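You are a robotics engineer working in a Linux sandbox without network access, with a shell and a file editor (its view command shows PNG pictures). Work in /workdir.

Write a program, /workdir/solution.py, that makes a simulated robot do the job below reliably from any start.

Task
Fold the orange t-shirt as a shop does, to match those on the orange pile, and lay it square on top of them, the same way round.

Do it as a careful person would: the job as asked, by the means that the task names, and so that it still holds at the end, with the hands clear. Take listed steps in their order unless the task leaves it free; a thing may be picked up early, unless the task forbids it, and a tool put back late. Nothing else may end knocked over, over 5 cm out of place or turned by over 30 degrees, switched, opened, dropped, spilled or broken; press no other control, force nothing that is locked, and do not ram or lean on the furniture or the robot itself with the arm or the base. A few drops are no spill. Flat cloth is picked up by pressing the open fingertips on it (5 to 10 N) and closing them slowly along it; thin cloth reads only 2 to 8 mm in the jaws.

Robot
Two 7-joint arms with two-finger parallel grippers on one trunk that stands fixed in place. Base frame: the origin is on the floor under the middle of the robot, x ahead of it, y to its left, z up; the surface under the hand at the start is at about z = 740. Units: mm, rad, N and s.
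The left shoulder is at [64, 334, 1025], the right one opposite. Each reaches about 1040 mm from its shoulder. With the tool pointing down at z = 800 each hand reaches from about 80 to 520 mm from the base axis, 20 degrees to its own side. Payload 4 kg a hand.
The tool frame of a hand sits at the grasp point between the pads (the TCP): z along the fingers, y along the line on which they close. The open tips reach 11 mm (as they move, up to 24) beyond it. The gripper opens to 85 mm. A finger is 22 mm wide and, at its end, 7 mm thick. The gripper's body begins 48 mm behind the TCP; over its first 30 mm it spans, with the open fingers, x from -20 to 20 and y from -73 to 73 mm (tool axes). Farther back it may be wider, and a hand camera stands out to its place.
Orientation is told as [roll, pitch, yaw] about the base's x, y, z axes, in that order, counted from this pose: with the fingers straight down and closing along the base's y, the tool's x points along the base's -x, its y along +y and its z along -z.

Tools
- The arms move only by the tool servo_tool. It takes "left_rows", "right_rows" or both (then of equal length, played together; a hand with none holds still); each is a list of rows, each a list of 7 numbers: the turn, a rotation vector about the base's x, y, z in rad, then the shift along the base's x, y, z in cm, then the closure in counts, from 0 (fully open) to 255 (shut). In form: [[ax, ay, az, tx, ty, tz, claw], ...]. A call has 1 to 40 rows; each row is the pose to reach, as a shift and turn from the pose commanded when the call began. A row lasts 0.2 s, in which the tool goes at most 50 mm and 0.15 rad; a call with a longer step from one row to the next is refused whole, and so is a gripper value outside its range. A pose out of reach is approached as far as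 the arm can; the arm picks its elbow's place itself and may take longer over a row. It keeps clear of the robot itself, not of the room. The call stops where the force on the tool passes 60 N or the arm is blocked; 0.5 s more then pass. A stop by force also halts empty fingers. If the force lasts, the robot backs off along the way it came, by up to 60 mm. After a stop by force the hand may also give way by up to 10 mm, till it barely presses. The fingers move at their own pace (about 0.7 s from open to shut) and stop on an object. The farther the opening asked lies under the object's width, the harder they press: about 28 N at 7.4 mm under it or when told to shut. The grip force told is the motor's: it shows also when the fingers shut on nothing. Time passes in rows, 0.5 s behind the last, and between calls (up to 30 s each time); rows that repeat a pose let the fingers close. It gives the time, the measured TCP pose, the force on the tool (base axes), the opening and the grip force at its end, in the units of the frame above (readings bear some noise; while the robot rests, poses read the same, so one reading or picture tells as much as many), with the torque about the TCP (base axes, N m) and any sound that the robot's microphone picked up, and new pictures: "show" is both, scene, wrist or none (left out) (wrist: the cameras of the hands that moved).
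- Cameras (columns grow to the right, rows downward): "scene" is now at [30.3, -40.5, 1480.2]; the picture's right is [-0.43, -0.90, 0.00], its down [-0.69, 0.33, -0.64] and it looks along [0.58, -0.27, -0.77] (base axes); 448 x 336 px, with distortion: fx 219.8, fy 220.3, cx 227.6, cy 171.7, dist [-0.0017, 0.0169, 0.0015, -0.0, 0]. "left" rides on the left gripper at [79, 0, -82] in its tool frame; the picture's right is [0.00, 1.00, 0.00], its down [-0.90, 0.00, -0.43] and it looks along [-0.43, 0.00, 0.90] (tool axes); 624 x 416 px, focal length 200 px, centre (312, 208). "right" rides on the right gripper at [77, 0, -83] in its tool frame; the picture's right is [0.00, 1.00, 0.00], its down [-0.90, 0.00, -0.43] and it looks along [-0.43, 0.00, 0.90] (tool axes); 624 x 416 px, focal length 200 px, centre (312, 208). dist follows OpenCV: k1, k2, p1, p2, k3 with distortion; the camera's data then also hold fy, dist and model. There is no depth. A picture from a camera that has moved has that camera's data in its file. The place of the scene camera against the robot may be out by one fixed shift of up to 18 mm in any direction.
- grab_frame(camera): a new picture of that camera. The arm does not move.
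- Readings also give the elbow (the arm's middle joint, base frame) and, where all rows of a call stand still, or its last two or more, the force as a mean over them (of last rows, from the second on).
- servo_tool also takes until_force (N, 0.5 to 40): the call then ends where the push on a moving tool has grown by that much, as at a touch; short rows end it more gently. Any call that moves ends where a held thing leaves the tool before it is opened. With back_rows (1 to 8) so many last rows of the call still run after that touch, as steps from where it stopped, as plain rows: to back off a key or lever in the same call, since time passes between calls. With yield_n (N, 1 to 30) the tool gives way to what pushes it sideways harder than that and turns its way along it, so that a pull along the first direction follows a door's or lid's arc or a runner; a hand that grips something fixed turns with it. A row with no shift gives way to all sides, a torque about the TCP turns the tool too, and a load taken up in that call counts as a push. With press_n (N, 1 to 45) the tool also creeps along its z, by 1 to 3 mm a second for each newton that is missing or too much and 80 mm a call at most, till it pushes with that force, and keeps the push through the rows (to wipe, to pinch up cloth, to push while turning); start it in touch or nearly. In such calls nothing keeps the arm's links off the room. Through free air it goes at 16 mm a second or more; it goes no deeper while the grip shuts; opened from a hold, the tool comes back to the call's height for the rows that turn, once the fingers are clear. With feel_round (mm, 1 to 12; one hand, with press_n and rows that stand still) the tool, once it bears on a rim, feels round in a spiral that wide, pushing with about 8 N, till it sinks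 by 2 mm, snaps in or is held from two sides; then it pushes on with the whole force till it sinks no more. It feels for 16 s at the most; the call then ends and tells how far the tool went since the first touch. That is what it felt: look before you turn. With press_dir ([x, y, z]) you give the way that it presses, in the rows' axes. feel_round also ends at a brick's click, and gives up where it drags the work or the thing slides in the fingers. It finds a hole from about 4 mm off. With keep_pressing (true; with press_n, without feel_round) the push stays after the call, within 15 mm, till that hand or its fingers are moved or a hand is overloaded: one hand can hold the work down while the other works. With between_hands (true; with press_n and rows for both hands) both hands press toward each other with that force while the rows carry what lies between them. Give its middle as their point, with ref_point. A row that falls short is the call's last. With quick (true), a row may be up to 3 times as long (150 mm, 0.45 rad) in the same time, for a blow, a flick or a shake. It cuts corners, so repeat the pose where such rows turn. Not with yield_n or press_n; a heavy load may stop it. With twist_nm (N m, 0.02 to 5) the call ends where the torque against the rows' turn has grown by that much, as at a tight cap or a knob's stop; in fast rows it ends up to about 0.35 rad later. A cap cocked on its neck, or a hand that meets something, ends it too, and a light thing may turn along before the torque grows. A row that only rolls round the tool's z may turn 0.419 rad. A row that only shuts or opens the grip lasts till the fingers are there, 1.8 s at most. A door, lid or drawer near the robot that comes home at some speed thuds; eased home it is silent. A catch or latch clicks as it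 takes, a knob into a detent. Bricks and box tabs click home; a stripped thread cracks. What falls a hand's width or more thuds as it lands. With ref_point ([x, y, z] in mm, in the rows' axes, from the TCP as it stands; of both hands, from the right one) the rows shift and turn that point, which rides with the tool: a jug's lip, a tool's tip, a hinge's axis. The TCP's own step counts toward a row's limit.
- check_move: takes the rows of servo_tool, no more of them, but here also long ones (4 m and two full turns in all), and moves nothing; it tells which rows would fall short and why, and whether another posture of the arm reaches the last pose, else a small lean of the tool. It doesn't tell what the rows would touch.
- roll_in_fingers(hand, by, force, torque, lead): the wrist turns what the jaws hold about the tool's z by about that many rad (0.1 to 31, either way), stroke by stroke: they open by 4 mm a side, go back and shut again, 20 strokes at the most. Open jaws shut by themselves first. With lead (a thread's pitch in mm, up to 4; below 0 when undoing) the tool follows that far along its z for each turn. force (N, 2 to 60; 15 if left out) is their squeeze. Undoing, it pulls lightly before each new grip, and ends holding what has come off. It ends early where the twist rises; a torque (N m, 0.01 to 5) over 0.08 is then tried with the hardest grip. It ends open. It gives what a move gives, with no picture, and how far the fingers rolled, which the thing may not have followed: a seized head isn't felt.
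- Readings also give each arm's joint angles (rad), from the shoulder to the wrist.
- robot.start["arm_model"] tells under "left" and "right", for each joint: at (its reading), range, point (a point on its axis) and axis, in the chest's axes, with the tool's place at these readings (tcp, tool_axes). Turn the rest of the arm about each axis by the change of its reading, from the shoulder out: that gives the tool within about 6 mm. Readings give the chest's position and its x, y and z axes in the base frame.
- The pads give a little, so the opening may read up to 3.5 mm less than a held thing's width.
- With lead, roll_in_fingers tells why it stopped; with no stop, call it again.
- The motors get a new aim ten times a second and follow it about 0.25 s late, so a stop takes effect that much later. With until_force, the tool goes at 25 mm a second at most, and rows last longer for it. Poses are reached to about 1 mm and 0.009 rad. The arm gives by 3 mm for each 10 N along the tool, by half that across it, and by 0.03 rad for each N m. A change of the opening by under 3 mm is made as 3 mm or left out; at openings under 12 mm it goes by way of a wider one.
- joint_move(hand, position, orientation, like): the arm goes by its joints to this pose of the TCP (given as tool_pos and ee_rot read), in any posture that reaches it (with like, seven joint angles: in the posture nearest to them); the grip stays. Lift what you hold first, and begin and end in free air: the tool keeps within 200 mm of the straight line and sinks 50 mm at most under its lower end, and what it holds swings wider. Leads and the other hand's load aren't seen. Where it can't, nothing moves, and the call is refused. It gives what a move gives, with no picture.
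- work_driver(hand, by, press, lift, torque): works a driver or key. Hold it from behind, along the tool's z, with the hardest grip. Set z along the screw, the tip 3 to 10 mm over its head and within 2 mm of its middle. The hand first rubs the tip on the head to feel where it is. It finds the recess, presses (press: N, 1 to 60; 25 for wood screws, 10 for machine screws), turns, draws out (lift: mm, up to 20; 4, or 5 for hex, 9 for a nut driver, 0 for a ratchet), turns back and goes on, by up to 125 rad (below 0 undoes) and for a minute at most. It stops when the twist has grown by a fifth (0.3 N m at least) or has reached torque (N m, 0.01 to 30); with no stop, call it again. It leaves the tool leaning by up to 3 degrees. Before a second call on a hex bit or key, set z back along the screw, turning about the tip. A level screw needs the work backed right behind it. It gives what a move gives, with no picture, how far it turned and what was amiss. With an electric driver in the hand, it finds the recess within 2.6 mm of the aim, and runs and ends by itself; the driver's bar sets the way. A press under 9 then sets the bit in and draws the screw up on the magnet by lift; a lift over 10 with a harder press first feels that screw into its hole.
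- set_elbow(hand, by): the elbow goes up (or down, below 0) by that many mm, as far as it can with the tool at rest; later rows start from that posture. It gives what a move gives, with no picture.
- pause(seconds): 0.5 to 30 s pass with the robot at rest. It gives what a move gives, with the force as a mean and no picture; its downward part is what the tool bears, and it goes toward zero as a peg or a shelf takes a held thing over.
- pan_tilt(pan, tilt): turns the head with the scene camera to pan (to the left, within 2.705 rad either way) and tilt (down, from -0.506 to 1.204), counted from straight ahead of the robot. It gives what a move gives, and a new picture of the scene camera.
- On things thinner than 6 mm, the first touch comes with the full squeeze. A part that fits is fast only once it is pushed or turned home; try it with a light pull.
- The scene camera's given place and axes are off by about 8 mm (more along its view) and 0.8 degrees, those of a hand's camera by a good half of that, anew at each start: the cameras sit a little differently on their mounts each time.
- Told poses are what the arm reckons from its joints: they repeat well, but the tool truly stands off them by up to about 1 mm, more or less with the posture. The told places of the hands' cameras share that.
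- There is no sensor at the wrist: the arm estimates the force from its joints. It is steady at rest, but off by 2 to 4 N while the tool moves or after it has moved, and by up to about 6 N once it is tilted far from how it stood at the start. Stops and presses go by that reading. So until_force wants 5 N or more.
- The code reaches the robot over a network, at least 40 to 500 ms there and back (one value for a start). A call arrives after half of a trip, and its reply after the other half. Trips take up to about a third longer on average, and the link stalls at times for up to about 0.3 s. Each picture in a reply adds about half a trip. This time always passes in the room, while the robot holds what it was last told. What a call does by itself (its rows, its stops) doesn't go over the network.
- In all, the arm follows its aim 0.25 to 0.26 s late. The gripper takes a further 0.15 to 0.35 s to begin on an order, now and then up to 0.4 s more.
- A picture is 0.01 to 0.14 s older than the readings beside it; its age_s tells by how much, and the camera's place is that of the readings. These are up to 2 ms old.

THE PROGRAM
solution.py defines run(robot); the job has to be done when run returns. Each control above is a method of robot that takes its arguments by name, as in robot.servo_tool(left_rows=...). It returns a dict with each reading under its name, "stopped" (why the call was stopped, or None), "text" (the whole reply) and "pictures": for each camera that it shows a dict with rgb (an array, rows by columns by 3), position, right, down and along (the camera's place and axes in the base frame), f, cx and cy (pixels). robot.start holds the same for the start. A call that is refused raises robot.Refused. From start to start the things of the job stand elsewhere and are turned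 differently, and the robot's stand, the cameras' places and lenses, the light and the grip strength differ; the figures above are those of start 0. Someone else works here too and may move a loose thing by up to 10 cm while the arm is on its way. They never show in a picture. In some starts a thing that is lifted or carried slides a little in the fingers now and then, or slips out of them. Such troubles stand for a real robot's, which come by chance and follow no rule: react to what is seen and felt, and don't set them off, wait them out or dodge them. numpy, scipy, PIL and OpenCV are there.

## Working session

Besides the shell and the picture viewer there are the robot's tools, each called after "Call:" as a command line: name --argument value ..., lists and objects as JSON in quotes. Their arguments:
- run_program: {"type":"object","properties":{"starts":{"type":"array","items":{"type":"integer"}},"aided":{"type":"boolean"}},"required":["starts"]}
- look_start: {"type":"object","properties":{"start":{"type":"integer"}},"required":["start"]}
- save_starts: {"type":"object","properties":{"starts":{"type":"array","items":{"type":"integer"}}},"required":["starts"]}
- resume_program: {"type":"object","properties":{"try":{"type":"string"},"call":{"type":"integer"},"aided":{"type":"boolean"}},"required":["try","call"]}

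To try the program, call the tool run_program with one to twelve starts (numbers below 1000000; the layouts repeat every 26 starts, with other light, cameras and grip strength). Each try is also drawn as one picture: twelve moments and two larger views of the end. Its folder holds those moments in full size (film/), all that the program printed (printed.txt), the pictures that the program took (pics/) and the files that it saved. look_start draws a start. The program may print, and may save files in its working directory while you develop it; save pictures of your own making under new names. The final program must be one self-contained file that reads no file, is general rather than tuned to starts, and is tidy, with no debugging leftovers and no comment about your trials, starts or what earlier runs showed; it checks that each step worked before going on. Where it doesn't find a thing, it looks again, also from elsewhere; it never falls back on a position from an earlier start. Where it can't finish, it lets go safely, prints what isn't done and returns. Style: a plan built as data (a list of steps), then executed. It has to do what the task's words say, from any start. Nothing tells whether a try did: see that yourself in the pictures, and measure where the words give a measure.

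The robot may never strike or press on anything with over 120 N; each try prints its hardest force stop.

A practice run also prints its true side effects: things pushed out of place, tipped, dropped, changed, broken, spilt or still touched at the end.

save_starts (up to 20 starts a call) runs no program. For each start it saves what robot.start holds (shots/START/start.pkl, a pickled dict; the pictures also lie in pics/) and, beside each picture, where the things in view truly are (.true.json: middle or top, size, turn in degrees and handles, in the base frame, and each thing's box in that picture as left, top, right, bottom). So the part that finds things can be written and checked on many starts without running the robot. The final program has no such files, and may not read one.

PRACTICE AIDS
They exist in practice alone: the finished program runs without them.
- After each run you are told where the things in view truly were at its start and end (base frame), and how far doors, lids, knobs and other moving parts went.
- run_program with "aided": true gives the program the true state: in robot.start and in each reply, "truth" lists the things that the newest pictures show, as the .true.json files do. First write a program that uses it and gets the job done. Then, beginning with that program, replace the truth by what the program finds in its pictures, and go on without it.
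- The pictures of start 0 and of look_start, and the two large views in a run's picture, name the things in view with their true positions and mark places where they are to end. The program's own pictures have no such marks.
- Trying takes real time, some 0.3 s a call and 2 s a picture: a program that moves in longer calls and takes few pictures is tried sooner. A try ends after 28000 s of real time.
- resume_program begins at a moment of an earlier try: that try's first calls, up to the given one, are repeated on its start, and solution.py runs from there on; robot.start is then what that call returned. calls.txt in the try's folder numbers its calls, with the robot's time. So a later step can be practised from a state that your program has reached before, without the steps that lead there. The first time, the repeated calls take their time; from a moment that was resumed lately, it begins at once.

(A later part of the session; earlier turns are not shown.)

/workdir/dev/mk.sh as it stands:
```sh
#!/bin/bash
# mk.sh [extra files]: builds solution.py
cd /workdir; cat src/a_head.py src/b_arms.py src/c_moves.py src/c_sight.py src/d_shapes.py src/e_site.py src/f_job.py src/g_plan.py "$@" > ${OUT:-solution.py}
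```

```bash
cd /workdir; cat src/c_sight.py src/d_shapes.py
```

```text
# ---------------------------------------------------------------- cameras

CAMERAS = ('left', 'right', 'scene')
MOUNT_PLAY = {'left': (5., .008), 'right': (5., .008), 'scene': (14., .015)}
TABLE_TINT = (.82, .84)
PIXEL = 2.5


class View:
    """A picture, white-balanced on the green table and sorted into cloth and table.

    `fixes` holds each camera's measured offset on its mount."""

    def __init__(self, name, picture, fixes):
        self.name, self.picture, self.fixes = name, picture, fixes
        self.rgb = picture['rgb'].astype(np.float32)
        r, g, b = cv2.split(cv2.GaussianBlur(self.rgb, (0, 0), .6) + 1)
        greenish = (g * g > 1.17 * r * b) & (g > .92 * r) & (g > 50)
        if greenish.mean() > .04:
            r, b = (c * share / np.median((c / g)[greenish]) for c, share in zip((r, b), TABLE_TINT))
        self.cloth = ((r > 1.38 * g) & (r > 1.7 * b) & (r > 45)).astype(np.float32)
        self.table = ((g * g > 1.17 * r * b) & (g > 1.02 * r) & (g > 36)).astype(np.float32)

    def place(self, fix=None):
        """The camera's position and its axes (right, down, along) as rows."""
        fix = self.fixes[self.name] if fix is None else fix
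        axes = np.array([self.picture[key] for key in ('right', 'down', 'along')])
        return self.picture['position'] + fix[:3] @ axes, Rotation.from_rotvec(fix[3:]).as_matrix() @ axes

    def lookup(self, points):
        """Column and row for each point of a level plane, and the pixels that fall on a square mm there."""
        (position, axes), p = self.place(), self.picture
        x, y, depth = np.moveaxis(((points - position) @ axes.T).astype(np.float32), -1, 0)
        ahead, depth = depth > 20, np.maximum(depth, 20)
        x, y = np.clip(x / depth, -3, 3), np.clip(y / depth, -3, 3)
        k1, k2, p1, p2, k3 = (float(k) for k in p.get('dist', [0.] * 5))
        r2 = x * x + y * y
        radial = 1 + r2 * (k1 + r2 * (k2 + r2 * k3))
        columns = p['cx'] + p['f'] * (x * radial + 2 * p1 * x * y + p2 * (r2 + 2 * x * x))
        rows = p['cy'] + p.get('fy', p['f']) * (y * radial + p1 * (r2 + 2 * y * y) + 2 * p2 * x * y)
        density = p['f'] ** 2 * max(position[2] - points[0, 0, 2], 0.) / depth ** 3
        return np.where(ahead, columns, -9).astype(np.float32), rows.astype(np.float32), density.astype(np.float32)

    def from_above(self, points, *layers):
        columns, rows, density = self.lookup(points)
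        return [density] + [cv2.remap(layer, columns, rows, cv2.INTER_LINEAR) for layer in layers]


def level_grid(low, high, height, step=PIXEL):
    x, y = np.meshgrid(*(np.arange(a, b, step) for a, b in zip(low, high)), indexing='ij')
    return np.stack([x, y, np.full_like(x, TABLE_Z + height)], -1)


def disc(radius):
    return cv2.getStructuringElement(cv2.MORPH_ELLIPSE, (2 * radius + 1,) * 2)


def grain(view, grid, kind):
    """The fine pattern of the table or the cloth as seen from above, and where there is one."""
    region = cv2.erode(cv2.morphologyEx(kind, cv2.MORPH_CLOSE, disc(2)), disc(2))
    density, grey, seen = view.from_above(grid, np.log(view.rgb.mean(-1) + 5), region)
    seen = ((seen > .99) & (density > .015)).astype(np.float32)
    fine, coarse = (cv2.GaussianBlur(grey * seen, (0, 0), s) / (cv2.GaussianBlur(seen, (0, 0), s) + 1e-4) for s in (1.3, 7))
    return (fine - coarse) * seen, seen


def matches(first, second, size=48, search=12):
    """Pairs of grid places at which two patterns show the same patch."""
    (a, seen_a), (b, seen_b), pairs = first, second, []
    for i in range(search, a.shape[0] - size - search, 30):
        for j in range(search, a.shape[1] - size - search, 30):
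            if (seen_a * seen_b)[i:i + size, j:j + size].mean() < .85 if seen_a[i + size // 2, j + size // 2] else True:
                continue
            fit = cv2.matchTemplate(b[i - search:i + size + search, j - search:j + size + search],
                                    a[i:i + size, j:j + size], cv2.TM_CCOEFF_NORMED)
            k, m = np.unravel_index(np.argmax(fit), fit.shape)
            if fit[k, m] > .55 and 0 < k < 2 * search and 0 < m < 2 * search:
                fine = [(p[2] - p[0]) / (2 * (2 * p[1] - p[0] - p[2]) + 1e-9) for p in (fit[k - 1:k + 2, m], fit[k, m - 1:m + 2])]
                middle = vec(i, j) + (size - 1) / 2
                pairs.append((middle, middle + vec(k, m) - search + fine))
    return np.array(pairs)


def calibrate(views, fixes, low, high, step=3.):
    """Finds how each camera sits on its mount, so that all views of the table's pattern agree."""
    grid = level_grid(low, high, 0., step)
    patterns = [grain(view, grid, view.table) for view in views]
    sightings = []
    for (a, first), (b, second) in itertools.combinations(zip(views, patterns), 2):
        pairs = matches(first, second)
        if len(pairs):
            spots = [np.column_stack([low + step * pairs[:, k], np.full(len(pairs), TABLE_Z)]) for k in (0, 1)]
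            sightings.append([(view, (spot - view.place()[0]) @ view.place()[1].T) for view, spot in zip((a, b), spots)])
    play = np.repeat([MOUNT_PLAY[name] for name in CAMERAS], 3)

    def errors(scaled):
        trial = dict(zip(CAMERAS, (scaled * play).reshape(3, 6)))

        def landing(view, rays):
            position, axes = view.place(trial[view.name])
            rays = rays @ axes
            return position[:2] + rays[:, :2] * (TABLE_Z - position[2]) / rays[:, 2:]
        return np.concatenate([scaled] + [(landing(*a) - landing(*b)).ravel() / 2 for a, b in sightings])
    start = np.concatenate([fixes[name] for name in CAMERAS]) / play
    fixes.update(zip(CAMERAS, (optimize.least_squares(errors, start, loss='soft_l1').x * play).reshape(3, 6)))


class TopView:
    """What several views together show of the table: cloth, bare table, or neither where all are blocked.

    A place counts as cloth only if it looks so at each of `heights`, which leaves out the sides of thick things."""

    def __init__(self, views, low, high, heights=(3.,), ignore=None):
        self.low, self.views = vec(*low), views
        grids = [level_grid(low, high, height) for height in heights]
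        self.grid = grids[0]
        cloth, table = np.zeros((2,) + self.grid.shape[:2], np.float32)
        for view in views:
            weights, sees_cloth, sees_table = np.stack([view.from_above(grid, view.cloth, view.table) for grid in grids], 1)
            weight = np.minimum(weights[0], .4)
            if ignore is not None:
                sees_cloth *= ~self.shadow(view.place()[0], ignore)
            cloth += weight * sees_cloth.min(0)
            table += weight * sees_table.max(0)
        cloth, table = (cv2.GaussianBlur(votes, (0, 0), 1.) for votes in (cloth, table))
        self.cloth = (cloth > 1.3 * table) & (cloth > .002)
        self.table = ~self.cloth & (table > .002)

    def shadow(self, eye, corners):
        """The part of the table that a convex body hides from an eye."""
        drop = np.minimum(corners[:, 2:] - eye[2], -30.)
        spots = eye[:2] + (corners[:, :2] - eye[:2]) * (self.grid[0, 0, 2] - eye[2]) / drop
        mask = np.zeros(self.grid.shape[:2], np.uint8)
        cv2.fillConvexPoly(mask, cv2.convexHull(np.round((spots - self.low) / PIXEL)[:, ::-1].astype(np.int32)), 1)
        return mask > 0

    def seen(self, points):
        """Whether each place was in sight of a camera."""
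        return ndimage.map_coordinates(self.cloth | self.table, ((points - self.low) / PIXEL).T, order=0)

    def table_bounds(self):
        """The near right and the far left corner of as much of the table as is seen."""
        labels, count = ndimage.label(cv2.morphologyEx((self.table | self.cloth).astype(np.uint8), cv2.MORPH_OPEN, disc(6)))
        top = labels == 1 + np.argmax(ndimage.sum(self.table, labels, range(1, count + 1)))
        top &= self.table
        spans = [np.flatnonzero(top.sum(axis) * PIXEL > 120) for axis in (1, 0)]
        return [self.low + PIXEL * vec(spans[0][end], spans[1][end]) for end in (0, -1)]

    def pieces(self, least=6000.):
        """The separate patches of cloth on the table, largest first."""
        solid = cv2.morphologyEx(self.cloth.astype(np.uint8), cv2.MORPH_OPEN, disc(1))
        near_table = cv2.dilate(self.table.astype(np.uint8), disc(3)) > 0
        found = []
        for contour in cv2.findContours(solid, cv2.RETR_EXTERNAL, cv2.CHAIN_APPROX_NONE)[0]:
            cells = contour[:, 0, ::-1]
            clear = near_table[cells[:, 0], cells[:, 1]]
            if cv2.contourArea(contour) * PIXEL ** 2 > least and clear.mean() > .25:
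                found.append(Piece(self.low + PIXEL * cells, clear))
        return sorted(found, key=lambda piece: -piece.area)
# ---------------------------------------------------------------- shapes

@dataclass
class Frame:
    """A shirt's own axes on the table: u runs toward the collar, v across it, `skew` off square where the cloth is sheared."""
    origin: np.ndarray
    angle: float
    skew: float = 0.

    @property
    def axes(self):
        return np.array([toward(self.angle), toward(self.angle + 90 + self.skew)])

    def place(self, uv):
        return self.origin + np.asarray(uv, float) @ self.axes

    def moved(self, uv, turn=0.):
        return Frame(self.place(uv), self.angle + turn, self.skew)

    def local(self, xy):
        return (np.asarray(xy, float)[..., :2] - self.origin) @ np.linalg.inv(self.axes)


@dataclass
class Corner:
    point: np.ndarray
    out: np.ndarray
    turn: float


class Piece:
    """The outline of a patch of cloth, counterclockwise in steps of 5 mm. `clear` marks where bare table borders it."""

    def __init__(self, points, clear):
        signed = cv2.contourArea(points.astype(np.float32), True)
        if signed < 0:
            points, clear = points[::-1], clear[::-1]
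        points = ndimage.gaussian_filter1d(points, 1., axis=0, mode='wrap')
        way = np.concatenate([[0.], np.cumsum(np.linalg.norm(np.diff(points, axis=0), axis=1))])
        picks = np.minimum(np.searchsorted(way, np.arange(0., way[-1], 5.)), len(points) - 1)
        along = np.roll(points, -3, 0) - np.roll(points, 3, 0)
        self.normals = (along[:, ::-1] * vec(1, -1) / np.maximum(np.linalg.norm(along, axis=1), 1e-6)[:, None])[picks]
        self.points, self.clear = points[picks] + self.normals * PIXEL / 2, clear[picks]
        self.area = abs(signed) + way[-1] * PIXEL / 2
        moments = cv2.moments(self.points.astype(np.float32))
        self.centre = vec(moments['m10'], moments['m01']) / moments['m00']

    @property
    def edge(self):
        return self.points[self.clear]

    def corners(self, arm=9, least=40.):
        """Places where the outline turns outward by that many degrees or more."""
        before, after = self.points - np.roll(self.points, arm, 0), np.roll(self.points, -arm, 0) - self.points
        turns = wrap(np.degrees(np.arctan2(after[:, 1], after[:, 0]) - np.arctan2(before[:, 1], before[:, 0])))
        peaks = (turns >= ndimage.maximum_filter1d(turns, 2 * arm + 1, mode='wrap')) & (turns > least)
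        return [Corner(self.points[i], unit(unit(before[i]) - unit(after[i])), turns[i]) for i in np.flatnonzero(peaks)]

    def distance(self, points):
        return np.linalg.norm(self.points - np.asarray(points)[..., None, :], axis=-1).min(-1)

    def corner_at(self, point, arm=9):
        """The outline's nearest place to a point, with the way out of the cloth there."""
        i = int(np.argmin(np.linalg.norm(self.points - point, axis=1)))
        return Corner(self.points[i], unit(np.take(self.normals, range(i - arm, i + arm + 1), 0, mode='wrap').sum(0)), 0.)

    def farthest(self, way):
        return self.corner_at(self.points[np.argmax(self.points @ way)])


def border(pieces, frame, axis, sign, span):
    """Where the straight edge that faces along a frame's axis lies, at both ends of a span along that edge."""
    uv = frame.local(np.vstack([piece.edge[sign * piece.normals[piece.clear] @ frame.axes[axis] > .8] for piece in pieces]))
    uv = uv[(uv[:, 1 - axis] > span[0]) & (uv[:, 1 - axis] < span[1])]
    if len(uv) < 10 or np.ptp(uv[:, 1 - axis]) < .35 * (span[1] - span[0]):
        raise Mishap('an edge of the shirt is not where it should be')
    slope, offset = stats.theilslopes(uv[:, axis], uv[:, 1 - axis], method='joint')[:2]
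    return offset + slope * vec(*span)


class Pattern:
    """A known outline that can be laid over the edges seen."""
    STEP, MARGIN = 2., 160.

    def __init__(self, polygon):
        self.polygon = np.array(polygon, float)
        self.area = cv2.contourArea(self.polygon.astype(np.float32))
        self.middle = (self.polygon.min(0) + self.polygon.max(0)) / 2
        self.low = self.polygon.min(0) - self.MARGIN
        inside = np.zeros(((self.polygon.max(0) + self.MARGIN - self.low) / self.STEP).astype(int), np.uint8)
        cv2.fillPoly(inside, [np.round((self.polygon - self.low) / self.STEP)[:, ::-1].astype(np.int32)], 1)
        self.field = self.STEP * (ndimage.distance_transform_edt(1 - inside) - ndimage.distance_transform_edt(inside))

    def beyond(self, uv, order=1):
        """How far points lie outside the outline; below zero inside."""
        return ndimage.map_coordinates(self.field, np.moveaxis((uv - self.low) / self.STEP, -1, 0), order=order, mode='nearest')

    def agreement(self, uv, blur, strict, order=1):
        beyond = self.beyond(uv, order)
        return np.mean(np.exp(-(beyond / blur) ** 2) - strict * np.clip((beyond - blur) / 30, 0, 2), -1)

    def fit(self, edge, guess, turn, shift, loose=False):
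        """The frame, within that turn and shift of a guess, in which most edge points lie on the outline, and their share.

        `loose` cloth may be sheared, and points outside the outline count against it, since folds only take cloth away."""
        def frame(pose):
            axes = Frame(np.zeros(2), *pose[2:])
            return replace(axes, origin=pose[:2] - axes.place(self.middle))

        def misfit(pose, blur):
            return (frame(pose).skew / 60) ** 2 - self.agreement(frame(pose).local(edge), blur, loose)
        few = edge[::max(1, len(edge) // 110)]
        offsets = np.arange(-shift, shift + 1, max(shift / 9, 10.))
        middles = guess.place(self.middle) + np.stack(np.meshgrid(offsets, offsets), -1).reshape(-1, 2)
        seeds = []
        for angle in guess.angle + np.arange(-turn, turn + 1, 5.):
            tries = []
            for shape in [(angle, -10.), (angle, 0.), (angle, 10.)] if loose else [(angle,)]:
                scores = self.agreement(Frame(np.zeros(2), *shape).local(few - middles[:, None]) + self.middle, 22., loose, 0)
                tries.append((scores.max(), np.append(middles[np.argmax(scores)], shape)))
            seeds.append(max(tries, key=lambda seed: seed[0]))
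        peaks = ndimage.maximum_filter1d([score for score, _ in seeds], 5)
        seeds = sorted((seed for seed, peak in zip(seeds, peaks) if seed[0] >= peak), key=lambda seed: -seed[0])
        results = []
        for _, pose in seeds[:5]:
            steps = np.vstack([np.zeros(len(pose)), np.diag([8., 8., 2., 3.][:len(pose)])])
            for blur in (16., 8.):
                result = optimize.minimize(misfit, pose, (blur,), 'Nelder-Mead',
                                           options={'initial_simplex': pose + steps, 'xatol': .3, 'fatol': 1e-3})
                pose = result.x
            results.append((-result.fun, pose))
        score, pose = max(results, key=lambda result: result[0])
        return frame(pose), float(score)


def mirrored(half):
    return Pattern(half + [(u, -v) for u, v in half[::-1]])


HALF_SHIRT = [(0, 253), (392, 249), (376, 297), (478, 362), (557, 295), (602, 205), (650, 90), (668, 75), (649, 40)]
SHIRT = mirrored(HALF_SHIRT)
FOLDED = mirrored([(-182, 105), (-173, 143), (152, 143), (172, 92), (184, 72), (170, 40)])
SHIRT_LENGTH, NECK_U, PRINT_U, HALF_HEM = 668., 649., 462., 253.
HALF_LENGTH, HALF_WIDTH, PILE_HEIGHT = 186., 143., 39.


def patches(views, frame, low, high, height):
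    """Each view's shading (log of red) and cloth mask over a rectangle of a frame."""
    uv = level_grid(low, high, height)
    grid = np.dstack([frame.place(uv[..., :2]), uv[..., 2]])
    return [view.from_above(grid, np.log(view.rgb[..., 0] + 5), view.cloth)[1:] for view in views]


def shows_print(views, chest, height=3.):
    """Whether a line of print lies across a frame near its origin: short dark strokes, which a crease does not have."""
    for shade, cloth in patches(views, chest, (-110, -150), (110, 150), height):
        shade = ndimage.gaussian_filter(shade, (1.2, .6))
        strokes = np.minimum(*(ndimage.grey_closing(shade, size) - shade for size in ((1, 7), (15, 1))))
        strokes = ndimage.uniform_filter(strokes * (ndimage.minimum_filter(cloth, 7) > .9), (9, 20))
        line = ndimage.maximum_filter1d(strokes, 5, 0)
        if np.min([np.roll(line, shift, 1) for shift in (-22, 0, 22)], 0)[8:-8, 32:-32].max() > .022:
            return True
    return False


def neckline(views, frame, height):
    """How strongly the dark arc of a collar shows at the forward end of a folded shirt."""
    depths = []
    for shade, cloth in patches(views, frame, (50, -45), (150, 45), height):
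        if cloth.mean() > .97:
            profile = ndimage.gaussian_filter1d(shade.mean(1), 1.5)
            depths.append((ndimage.grey_closing(profile, 19) - profile).max())
    return float(np.mean(depths)) if depths else 0.


def find_collar(view, frame, height, step=1.25):
    """Where in a frame the neck of a folded shirt lies, going by the curved seam of its collar, and how clearly it shows."""
    low = vec(20, -170)
    uv = level_grid(low, (230, 170), height, step)
    _, shade, cloth = view.from_above(np.dstack([frame.place(uv[..., :2]), uv[..., 2]]), np.log(view.rgb[..., :2].sum(-1) + 5), view.cloth)
    inner = ndimage.minimum_filter(cloth, 7) > .9
    along, mixed, across = (ndimage.gaussian_filter(shade, 1.6, order) * inner for order in ((2, 0), (1, 1), (0, 2)))
    cap = 3 * np.median(np.abs(along + across)[inner]) if inner.any() else 1.
    necks = level_grid((115, -80), (210, 80), 0., step)[..., :2]
    shapes, scores = list(itertools.product((78., 88.), (72., 80.), (-.1, 0., .1))), 0.
    for angle in np.radians(np.linspace(-75, 75, 31)):
        c, s = math.cos(angle), math.sin(angle)
        ridge = ndimage.maximum_filter(np.clip((along * c * c - 2 * mixed * c * s + across * s * s) / cap, -1, 2), 3)
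        seams = np.array([necks + (-10 - depth * c, width * s * (1 - .12 * c) - tilt * depth * c) for depth, width, tilt in shapes])
        scores = scores + ndimage.map_coordinates(ridge, np.moveaxis((seams - low) / step, -1, 0), order=0) / 31
    best = np.unravel_index(np.argmax(scores), scores.shape)
    return necks[best[1:]], float(scores[best])


def spine(edge, frame, far):
    """The frame from the middle of the hem to the middle of the neck, their distance and how well the collar fits.

    It goes by the near side and by the collar up to v = `far`, since a shirt is seldom laid without some skew."""
    u, v = frame.local(edge).T
    collar, side = edge[(u > 590) & (v > -170) & (v < far)], v[(u > 20) & (u < 200) & (v < -170)]
    if len(collar) < 20 or len(side) < 15:
        raise Mishap('the collar and the hem are not both in sight')
    hem = frame.place((0, np.median(side) + HALF_HEM))
    fitted, score = SHIRT.fit(collar, frame, 5, 45)
    neck = fitted.place((NECK_U, 0))
    return Frame(hem, bearing(neck - hem)), norm(neck - hem), score


def fullness(top, piece, frame, side):
    """The share of one half of the shirt's outline, from hem to collar, that lies where the pattern has it."""
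    path = np.array([(0, 60)] + HALF_SHIRT[:-2], float) * (1, side)
    spots = frame.place(np.vstack([np.linspace(a, b, int(norm(b - a) / 15), endpoint=False) for a, b in zip(path, path[1:])]))
    seen = top.seen(spots)
    return float(np.sum(seen & (piece.distance(spots) < 20)) / max(seen.sum(), .6 * len(spots)))
```

```bash
cd /workdir; cat src/e_site.py; cat dev/tv.py dev/end.py; cat runs/031_start129/log.txt | cut -c1-170 | sed -n 1,110p
```

```text
# ---------------------------------------------------------------- the place of work

ROOM = vec(100, -1400), vec(1300, 1500)
FINGER_HALF, PILE_GIVE = 11., 4.


class Site:
    """The robot at its table: what it has seen there, and how it looks, picks grips and slides the pile."""

    def __init__(self, robot):
        self.robot, self.arms = robot, Arms(robot)
        self.fixes = {name: np.zeros(6) for name in CAMERAS}
        self.low, self.high = ROOM
        self.views = []
        self.middle = 0.
        self.pile = self.home = None
        self.pile_height = PILE_HEIGHT

    def keep(self, reading):
        self.views = [View(name, picture, self.fixes) for name, picture in reading['pictures'].items()]
        return self.views

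    def lookout(self, x, y):
        """An aim from which a hand's camera sees the table, clear of the wall beyond its right end."""
        return Aim(above((max(x, 470.) if self.arms.cramped(y) else x, max(y, self.low[1] - 60)), 400), 0., vec(20, 0), gap=OPEN)

    def look(self, *legs, x=540., left=None, right=None):
        """Plays the legs, then lifts the hands to where their cameras see the work, and keeps the pictures."""
        ys = {LEFT: self.middle + 280 if left is None else left, RIGHT: self.middle - 280 if right is None else right}
        rise = {hand: replace(aim, tip=above(aim.tip, 200), firm=False) for hand, aim in self.arms.aim.items()
                if aim.tip[2] < TABLE_Z + 150 and not any(hand in leg for leg in legs)}
        self.keep(self.arms.move(*legs, *([rise] if rise else []), {hand: self.lookout(x, y) for hand, y in ys.items()},
                                 {'rows': 1}, show='both', slack=200.))
        self.arms.settle()

    def look_at_pile(self, *legs):
        x, y = self.pile.origin
        self.look(*legs, x=max(x - 80, 380.), left=max(y + 420, 100.), right=min(y + 60, max(y - 60, -800.)))

    def cloth(self, heights=(3.,)):
        """The top view of the table without the pile, and the patches of cloth in it, largest first."""
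        box = self.pile.place([(a * (HALF_LENGTH + 10), b * (HALF_WIDTH + 14)) for a in (-1, 1) for b in (-1, 1)])
        corners = np.array([above(xy, height) for xy in box for height in (0, PILE_HEIGHT)])
        top = TopView(self.views, self.low - 60, self.high + 60, heights, corners)
        pieces = top.pieces()
        if not pieces:
            raise Mishap('the shirt is not in sight')
        return top, pieces

    def find_pile(self, near=None):
        """Measures the pile anew round where it is expected; tells whether it was seen."""
        near = near or self.pile
        for piece in TopView(self.views, near.origin - 400, near.origin + 400, (8., self.pile_height - 5)).pieces(50000.):
            if len(piece.edge) > 150 and norm(piece.centre - near.origin) < 190:
                frame, score = FOLDED.fit(piece.edge, Frame(piece.centre, near.angle), 35, 30)
                if score > .4:
                    self.pile = frame
                    return True
        return False

    def on_pile(self, point, margin=0.):
        return bool(np.all(np.abs(self.pile.local(point)) < vec(HALF_LENGTH, HALF_WIDTH) + margin))

    def grip(self, point, out, gap, skew=45.):
        """A pinch that sweeps in from about `out`, by ways on which both fingers stand on the same level."""
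        point = np.clip(point, self.low + 12, self.high - 12)
        raised, outs = self.on_pile(point), []

        def level(spot):
            if raised:
                return self.on_pile(spot, -8.)
            return np.all(spot > self.low + 4) and np.all(spot < self.high - 4) and not self.on_pile(spot, 24.)
        for turn in np.linspace(-skew, skew, 2 * round(skew / 22) + 1):
            way = toward(bearing(out) + turn)
            blocked = not (level(point - 6 * way) and level(point + (gap + 6) * way))
            outs.append((bearing(way), (turn / 50) ** 2 + 200 * blocked))
        return Grip(point, outs, gap, PILE_HEIGHT * raised)

    def corner_grip(self, corner, depth, **options):
        return self.grip(corner.point - depth * corner.out, corner.out, depth + 18, **options)

    def slide_path(self, hand, side, offset, goal, others=None):
        """The cost and the aims of keeping a hand's open fingers along one side of the pile on its way.

        Both tips stay down at the table, to catch the lowest shirt. `others` are the other hand's aims at the same moments."""
        turn, paths = wrap(goal.angle - self.pile.angle), []
        tilts, sways = (grid.ravel() for grid in np.meshgrid(np.arange(-28., 21., 2.), np.arange(-4., 5., 2.)))
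        for quarter in (90, -90):
            aims, cost = [], float(quarter > 0)
            for k, share in enumerate(np.linspace(0, 1, 7)):
                frame = Frame(self.pile.origin + share * (goal.origin - self.pile.origin), self.pile.angle + share * turn)
                yaw, leans = frame.angle - quarter * side, np.column_stack([sways, -side * tilts]) @ frame.axes
                tip, axes = above(frame.place((offset, side * (HALF_WIDTH + FINGER_HALF - PILE_GIVE))), .5), tool_axes(yaw, leans)
                costs = 40 * strain(hand, tip, axes) + ((tilts - 10) / 15) ** 2 + (sways / 3) ** 2
                if share in (0, 1):
                    costs += 40 * strain(hand, tip + np.append(side * 40 * frame.axes[1], 70), axes)
                if others:
                    other = others[k]
                    costs += 10 * crowding(skeleton(hand, tip, axes), skeleton(OTHER[hand], other.tip, tool_axes(other.yaw, other.lean)))
                best = int(np.argmin(costs))
                tilt, sway = np.sin(np.radians([tilts[best], sways[best]]))
                tip += np.append(side * frame.axes[1] * 30 * max(-tilt, 0), FINGER_HALF * abs(tilt) + 46 * abs(sway))
                aims.append(Aim(tip, yaw, leans[best], True, OPEN))
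                cost += costs[best] / 4
            twists = [wrap(aim.yaw - heading(hand, aim.tip)) for aim in aims]
            paths.append((cost + 1000 * (np.abs(np.diff(twists)).max() > 180), aims))
        return min(paths, key=lambda path: path[0])

    def slide_pile(self, goal, sides, offsets):
        """Slides the pile to a frame with the open fingers of one hand behind it, or of both hands at its two sides."""
        arms, choices = self.arms, []
        for offset in offsets:
            costs, paths = {}, {}
            for hand in list(sides) * len(sides):
                costs[hand], paths[hand] = self.slide_path(hand, sides[hand], offset, goal, paths.get(OTHER[hand]))
            choices.append((sum(costs.values()), paths))
        paths = min(choices, key=lambda choice: choice[0])[1]

        def beside(end, frame, off, up):
            return {hand: replace(paths[hand][end], tip=paths[hand][end].tip + np.append(side * off * frame.axes[1], up), firm=up < 100)
                    for hand, side in sides.items()}
        for off in (26, 52):
            arms.move(beside(0, self.pile, off + 4, 220), beside(0, self.pile, off, 85), slack=60.)
            arms.settle()
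            arms.move({'speed': 200, **beside(0, self.pile, off, 60)})
            if not arms.move({'speed': 60, **beside(0, self.pile, off, 3)}, until_force=14.)['stopped']:
                break
        else:
            raise Mishap('the fingers met something beside the pile')
        self.pile, start = goal, self.pile
        arms.move({'speed': 60, **beside(0, start, 0, 0)}, {'speed': 130, **paths}, {'rows': 1}, slack=40.)
        self.look_at_pile({'speed': 120, **beside(-1, goal, 26, 2)}, beside(-1, goal, 30, 150))
        if not self.find_pile():
            raise Mishap('the pile is not where it was slid')

    def side_toward(self, way):
        return 1. if self.pile.axes[1] @ way > 0 else -1.

    def push_pile(self, goal):
        """Pushes the pile sideways with whichever hand does it more easily."""
        side = self.side_toward(self.pile.origin - goal.origin)
        ys = [frame.origin[1] + side * HALF_WIDTH for frame in (self.pile, goal)]
        hand = min(HANDS if min(ys) - 330 > self.low[1] - 60 else [RIGHT], key=lambda h: self.slide_path(h, side, 0., goal)[0])
        other = OTHER[hand]
        y = max(SIDE[other] * y for y in ys) + 430
        if SIDE[other] * self.arms.tip(other)[1] < y:
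            self.arms.move({other: self.lookout(420, SIDE[other] * min(y, 800.))}, slack=200.)
        self.slide_pile(goal, {hand: side}, (-25., -5.))

    def carry_pile(self, goal):
        """Turns and shifts the pile between both hands."""
        side = self.side_toward(Y - X)
        self.slide_pile(goal, {LEFT: side, RIGHT: -side}, (0., 25., 50.))

    def let_go(self):
        """Lays down what is held, over the middle of the work, and lifts the hands clear."""
        arms = self.arms
        try:
            if arms.holding and max(arms.tip(hand)[2] for hand in arms.holding) > TABLE_Z + 110:
                arms.move({hand: Aim(above((560, self.middle + SIDE[hand] * (200 if hand in arms.holding else 420)),
                                           60 if hand in arms.holding else 380), gap=None if hand in arms.holding else OPEN)
                           for hand in HANDS}, slack=300.)
        except (Mishap, self.robot.Refused):
            pass
        arms.holding = set()
        arms.move({'rows': 3, **{hand: Aim(gap=max(arms.aim[hand].gap, 40.)) for hand in HANDS}})
        self.look()
"""tv.py run [calls...]: montage of top views at looks."""
import sys,pickle,glob,cv2,numpy as np,os,re
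sys.path.insert(0,'/workdir/dev')
from rep import *
os.system('OUT=/tmp/sol.py /workdir/dev/mk.sh'); m=module('/tmp/sol.py')
def fixes(run):
    f=sorted(glob.glob(f'/workdir/runs/{run}/state_*.pkl'),key=lambda p:int(re.findall(r'(\d+)\.pkl',p)[0]))
    return pickle.load(open(f[-1],'rb'))[1]['job']['fixes']
def mid(run):
    f=sorted(glob.glob(f'/workdir/runs/{run}/state_*.pkl'),key=lambda p:int(re.findall(r'(\d+)\.pkl',p)[0]))
    return pickle.load(open(f[-1],'rb'))[1]['job']['middle']+30
def names(run):
    return {int(l[:3]):l[17:44].strip() for l in open(f'/workdir/runs/{run}/log.txt') if re.match(r' *\d+ \[',l) and l[:3].strip().isdigit()}
def views(run,r,fx=None):
    fx=fx or fixes(run); return [m.View(c,p,fx) for c,p in full(r)['pictures'].items()]
def top(run,k,R=None,low=None,size=(800,1000),text=None,h=3.):
    R=R or records(run); r=[x for x in R if x[0]==k][0][3]; T=shirt(r); V=views(run,r)
    c=np.array(T['centre'][:2]) if T and 'centre' in T else np.array([650,mid(run)])
    low=np.array(low if low is not None else (250,c[1]-size[1]/2)); t=m.TopView(V,low,low+size,(h,))
    items=[('ring',np.array(T['own_corners'])[:2],(255,0,0)),('ring',np.array(T['own_corners'])[2:],(0,255,255)),('ring',np.array(T['neck']),(255,0,255))] if T else []
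    nxt=[x for x in R if k<x[0]<k+6 and x[1]=='servo_tool' and 'refused' not in x[3] and min(x[3]['left_finger_gap'],x[3]['right_finger_gap'])<10]
    if nxt:
        items+=[('ring',np.array(nxt[0][3][h_+'_tool_pos']),(255,255,255)) for h_ in('left','right') if nxt[0][3][h_+'_finger_gap']<10]
    return label(draw(t,items),text or f'{run[4:]} #{k}')
def looks(run):
    N=names(run); return [k for k,n in N.items() if n in('open_out/look','finish_flap/look','fold_length/look')]
def sheet(ims,cols,path='/tmp/m.png'):
    h=max(i.shape[0] for i in ims); w=max(i.shape[1] for i in ims); S=np.zeros((h*-(-len(ims)//cols),w*cols,3),'u1')
    for n,i in enumerate(ims): S[n//cols*h:n//cols*h+i.shape[0],n%cols*w:n%cols*w+i.shape[1]]=i
    cv2.imwrite(path,S)
def job_at(run,k,R=None):
    """A Job as it stood at call k (pile and table from the last saved state before it)."""
    R=R or records(run); fs=sorted((int(re.findall(r'(\d+)\.pkl',p)[0]),p) for p in glob.glob(f'/workdir/runs/{run}/state_*.pkl'))
    st=pickle.load(open([p for n,p in fs if n<=k][-1],'rb'))[1]
    def rich(v):
        if isinstance(v,tuple) and len(v)==3 and isinstance(v[0],str) and v[0]=='@':
            o=object.__new__(getattr(m,v[1])); o.__dict__.update(rich(v[2])); return o
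        return {a:rich(b) for a,b in v.items()} if isinstance(v,dict) else v
    r=[x for x in R if x[0]==k][0][3]
    class Rb: start=full(r); Refused=Refused
    j=m.Job(Rb); j.__dict__.update(rich(st)['job']); j.keep(Rb.start); j.truth=shirt(r); return j
if __name__=='__main__':
    ims=[]
    for a in sys.argv[1:]:
        run,_,ks=a.partition(':'); R=records(run)
        ims+=[top(run,k,R) for k in ([min(looks(run),key=lambda q:abs(q-int(x))) for x in ks.split(',')] if ks else looks(run))]
    sheet(ims,4 if len(ims)<=16 else 5)
"""end.py runs: rectified right-wrist view of the last look, in the frame of the pile as the program measured it (or given x,y,yaw)."""
import sys; sys.path.insert(0,'/workdir/dev')
from drift import *
def pic(run,k,f,R,h=56.):
    r=[x for x in R if x[0]==k][0][3]; V=[v for v in views(run,r) if v.name=='right'][0]
    uv=m.level_grid((-230,-190),(230,190),h,1.); c,rr,_=V.lookup(np.dstack([f.place(uv[...,:2]),uv[...,2]])); im=cv2.remap(V.rgb,c,rr,cv2.INTER_CUBIC)
    g=np.log(np.maximum(im[...,0],1)+5); hp=g-cv2.GaussianBlur(g,(0,0),25); im=np.clip(im*np.exp(1.*hp)[...,None],0,255).astype('u1')[...,::-1].copy()
    px=lambda p:tuple(int(x) for x in (np.array(p)+(230,190))[::-1])
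    cv2.polylines(im,[np.array([px(p) for p in m.FOLDED.polygon])],True,(255,255,255),1)
    pc=m.TopView([V],f.origin-450,f.origin+450,(h,)).pieces()[0]; uv=f.local(pc.points); print('%-13s'%run,k,'outline',ii(uv.min(0)),ii(uv.max(0)),'size',ii(np.ptp(uv,axis=0)))
    return label(np.ascontiguousarray(im[::-1,::-1]),f'{run} #{k}')
if __name__=='__main__':
    ims=[]
    for a in sys.argv[1:]:
        run,_,t=a.partition(':'); R=records(run); k=max(x[0] for x in R if x[3].get('pictures'))
        if t: x,y,yaw=map(float,t.split(',')); f=m.Frame(np.array([x,y]),yaw+90)
        else: f=state(run,max(int(re.findall(r'(\d+)\.pkl',p)[0]) for p in glob.glob(f'/workdir/runs/{run}/state_*.pkl')))[1]['pile']
        ims.append(pic(run,k,f,R))
    sheet(ims,5)
== step 0 find the table, the pile and the shirt after call 0
      . fit (Fr(562,-764,0.5) 0.643) 
  1 [   3|  1.9] _run_code/survey           pan_tilt  pic
  2 [  13|  9.5] survey/swing_to            joint_mov l[416, 348, 1150] F1 g85.3  
  3 [  27| 20.0] survey/swing_to            joint_mov r[416, -734, 1150] F3 g85.3  
  4 [  30| 21.1] survey/look                 l[416, 348, 1150] F2 g85.3 r[416, -734, 1151] F3 g85.3  pic
      . fit (Fr(561,-763,0.1) 0.652) 
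      . find_pile True Fr(561,-763,0.1)
      . neckline 0.0203 
      . neckline 0.128 
== step 1 make room on the table after call 4
  5 [  37| 24.6] make_room/look              l[536, 336, 1151] F1 g85.3 r[536, -223, 1151] F2 g85.3  pic
== step 2 lay the shirt out face down after call 5
      . fit (Fr(565,-762,-0.4) 0.746) 
      . find_pile True Fr(565,-762,-0.4)
      . choose_hold None 
  6 [  41| 28.0] open_out/hang               r[417, -685, 1151] F2 g85.3  
  7 [  45| 30.8] hang/pinch                  l[543, -253, 845] F3 g46.4  
  8 [  89| 34.0] hang/pinch                  l[564, -255, 789] F2 g2.3  
  9 [ 219| 39.4] open_out/hang               l[479, -98, 1604] F5 g2.3 r[416, -686, 1150] F1 g85.3  
 10 [ 299| 43.0] open_out/hang               l[499, 521, 964] F0 g2.3 r[406, -340, 1150] F3 g85.3  pic
 11 [ 354| 45.7] hang/pinch                  r[519, -154, 840] F2 g46.4  
 12 [ 375| 46.8] pinch/settle               set_elbow r[518, -156, 840] F2 g46.4  
      SHORT right hand out of reach, approached as far as the arm can: row 1
 13 [ 448| 50.4] hang/pinch                  r[526, -134, 787] F2 g3.1  
      . hang 740 
 14 [ 518| 53.5] lay_away/lift               l[504, 374, 1378] F2 g2.3 r[504, -365, 1378] F3 g3.1  
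 15 [ 626| 58.6] open_out/lay_away           l[870, 375, 872] F2 g2.3 r[870, -366, 873] F3 g3.1  pic
 16 [ 666| 60.7] _run_code/open_out          l[870, 375, 792] F1 g2.3 r[870, -365, 792] F3 g3.1  
 17 [ 722| 64.7] open_out/look               l[537, 336, 1150] F1 g85.3 r[537, -224, 1151] F3 g84.8  pic
      . fit (Fr(564,-762,-0.5) 0.744) 
      . find_pile True Fr(564,-762,-0.5)
      . fit (Fr(1084,250,-127.3) 0.615) 
      . shows_print False 
      . fullness 0.739 
      . choose_hold Hold(collar -90.0 merit 9 last=False span 555 ['l[892, 355]', 'r[578, -43]']) 
 18 [ 729| 69.7] open_out/pinch              l[893, 382, 841] F2 g50.4 r[555, -49, 840] F2 g46.0  
 19 [ 790| 73.5] open_out/pinch              l[881, 361, 790] F2 g2.3 r[577, -43, 786] F3 g2.7  
 20 [ 873| 77.7] lay_away/lift               l[502, 364, 1487] F3 g2.3 r[499, -192, 1484] F3 g2.7  
 21 [1005| 85.6] open_out/lay_away           l[870, 364, 872] F2 g2.3 r[867, -188, 870] F2 g2.7  pic
 22 [1025| 87.0] _run_code/open_out          l[869, 364, 792] F2 g2.3 r[867, -188, 790] F3 g2.7  
 23 [1065| 91.6] open_out/look               l[537, 335, 1151] F1 g84.8 r[537, -224, 1151] F3 g84.8  pic
      . fit (Fr(565,-762,-0.5) 0.74) 
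      . find_pile True Fr(565,-762,-0.5)
      . fit (Fr(757,374,-95.7) 0.636) 
      . fit (Fr(757,374,-95.6) 0.636) 
      . shows_print True 
      . fullness 0.174 
      . fullness 0.957 
      . choose_hold Hold(collar -90.0 merit 13 last=True span 555 ['l[516, 349]', 'r[468, -185]']) 
 24 [1070| 94.6] open_out/pinch              l[508, 374, 840] F2 g50.0 r[454, -203, 840] F2 g46.0  
 25 [1103| 97.8] open_out/pinch              l[515, 349, 787] F0 g2.3 r[468, -185, 787] F3 g3.1  
 26 [1157|101.0] lay_away/lift               l[502, 363, 1486] F3 g2.3 r[500, -192, 1484] F2 g3.1  
 27 [1281|109.2] open_out/lay_away           l[871, 362, 872] F1 g2.1 r[868, -188, 870] F2 g2.1  pic
      . fit (Fr(714,411,-88.2) 0.411) 
      . fit (Fr(663,391,-86.2) 0.896) 
      . spine (Fr(713,410,-90.6) 667 0.896) 
== step 3 fold in the far side after call 27
 28 [1312|111.0] _run_code/fold_far_side     l[785, 364, 790] F1 g2.1 r[773, -190, 790] F3 g2.1  pic
      . border [168, 144] 
 29 [1344|113.0] fold_far_side/finish_flap   l[715, 364, 783] F2 g2.1 r[750, -190, 782] F3 g2.1  pic
      . border [123, 133] 
 30 [1386|117.2] finish_flap/look            l[560, 336, 1151] F2 g85.3 r[558, -223, 1150] F3 g85.3  pic
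      . fit (Fr(715,396,-88.7) 0.519) 
      . fit (Fr(686,392,-89.2) 0.673) 
      . spine (Fr(714,395,-91.6) 652 0.673) 
      . border [131, 147] 
      . shows_print False 
setback: the shirt does not lie flat
 31 [1388|118.9] _run_code/let_go            l[560, 336, 1151] F2 g85.3 r[558, -223, 1150] F3 g85.3  
 32 [1390|120.0] let_go/look                 l[537, 335, 1151] F1 g85.3 r[536, -223, 1150] F3 g85.3  pic
setback: the shirt is no longer in the hands
== step 1 make room on the table after call 32
 33 [1393|121.3] make_room/look              l[537, 336, 1150] F1 g85.3 r[536, -223, 1150] F3 g85.3  pic
== step 2 lay the shirt out face down after call 33
      . fit (Fr(565,-762,-0.4) 0.742) 
      . find_pile True Fr(565,-762,-0.4)
      . fit (Fr(712,402,-88.4) 0.43) 
      . fit (Fr(712,401,-88.4) 0.43) 
      . shows_print False 
      . fullness 0.913 
      . choose_hold Hold(collar -90.0 merit 11 last=False span 555 ['l[466, 343]', 'r[488, -183]']) 
 34 [1398|124.8] open_out/pinch              l[453, 364, 840] F1 g50.4 r[474, -201, 840] F3 g46.0  
 35 [1432|127.9] open_out/pinch              l[466, 342, 787] F1 g5.2 r[488, -183, 787] F2 g2.3  
 36 [1487|131.1] lay_away/lift               l[502, 363, 1486] F2 g5.2 r[500, -192, 1484] F2 g2.3  
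 37 [1614|139.7] open_out/lay_away           l[870, 364, 872] F1 g2.7 r[867, -188, 870] F3 g2.3  pic
 38 [1632|141.0] _run_code/open_out          l[870, 364, 792] F2 g2.7 r[867, -188, 791] F3 g2.3  
 39 [1665|145.0] open_out/look               l[536, 336, 1151] F2 g85.3 r[536, -224, 1151] F3 g84.8  pic
      . fit (Fr(566,-762,-0.4) 0.747) 
      . find_pile True Fr(566,-762,-0.4)
      . fit (Fr(718,379,-88.0) 0.598) 
      . fit (Fr(718,379,-88.0) 0.598) 
      . shows_print True 
      . fullness 0.232 
      . fullness 0.783 
      . choose_hold Hold(collar -90.0 merit 11 last=True span 555 ['l[479, 327]', 'r[512, -197]']) 
 40 [1670|148.3] open_out/pinch              l[467, 350, 839] F2 g50.4 r[499, -216, 840] F3 g46.0  
 41 [1672|149.8] pinch/settle               set_elbow r[499, -216, 840] F1 g46.0  
      SHORT right hand out of reach, approached as far as the arm can: row 1
 42 [1704|153.0] open_out/pinch              l[478, 327, 787] F2 g2.7 r[512, -196, 787] F3 g2.7  
 43 [1744|156.2] lay_away/lift               l[501, 364, 1486] F2 g2.7 r[499, -191, 1483] F3 g2.7  
 44 [1846|164.8] open_out/lay_away           l[870, 364, 872] F2 g2.7 r[867, -188, 871] F2 g2.7  pic
      . fit (Fr(732,414,-89.3) 0.46) 
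      . fit (Fr(672,404,-87.9) 0.91) 
      . spine (Fr(729,413,-92.9) 659 0.91) 
== step 3 fold in the far side after call 44
 45 [1879|167.4] _run_code/fold_far_side     l[814, 367, 791] F1 g2.7 r[758, -186, 790] F4 g2.7  pic
      . border [162, 159] 
 46 [1905|169.3] fold_far_side/finish_flap   l[755, 370, 783] F3 g2.7 r[708, -183, 782] F3 g2.7  pic
      . border [132, 133] 
```

```bash
cd /workdir; python dev/tv.py 031_start129:17,23,30,39,47,56,65,73; ls runs/031_start129; sed -n 110,200p runs/031_start129/log.txt | grep -E "choose_hold|setback|open_out/look|finish_flap/look|hang " | cut -c1-150
```

```text
calls.txt
film
film.png
log.txt
pics
printed.txt
replies.pkl
solution.py
state_0.pkl
state_100.pkl
state_105.pkl
state_106.pkl
state_180.pkl
state_27.pkl
state_32.pkl
state_33.pkl
state_4.pkl
state_44.pkl
state_49.pkl
state_5.pkl
state_50.pkl
state_61.pkl
state_66.pkl
state_67.pkl
 47 [1935|173.6] finish_flap/look            l[575, 336, 1151] F1 g85.3 r[575, -224, 1150] F3 g85.3  pic
setback: the shirt does not lie flat
setback: the shirt is no longer in the hands
      . choose_hold Hold(collar -90.0 merit 11 last=False span 555 ['l[503, 374]', 'r[474, -157]']) 
 57 [2200|205.1] open_out/look               l[537, 335, 1151] F2 g85.3 r[536, -223, 1150] F3 g85.3  pic
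      . choose_hold Hold(collar -90.0 merit 11 last=True span 555 ['l[469, 339]', 'r[493, -188]']) 
 64 [2514|231.1] finish_flap/look            l[556, 336, 1151] F1 g85.3 r[555, -223, 1150] F4 g85.3  pic
setback: the shirt does not lie flat
setback: the shirt is no longer in the hands
      . choose_hold Hold(collar -90.0 merit 10 last=False span 555 ['l[485, 351]', 'r[498, -166]']) 
 70 [2614|245.5] open_out/hang               l[479, -99, 1603] F5 g2.3 r[415, -559, 1150] F4 g85.3  
 71 [2660|249.7] open_out/hang               l[500, 520, 964] F1 g2.3 r[405, -340, 1150] F3 g85.3  pic
      . hang 741 
 78 [2862|272.4] open_out/look               l[536, 337, 1150] F1 g84.8 r[537, -223, 1151] F3 g85.3  pic
      . choose_hold Hold(collar -90.0 merit 0 last=False span 558 ['l[892, 357]', 'r[650, -129]']) 
```

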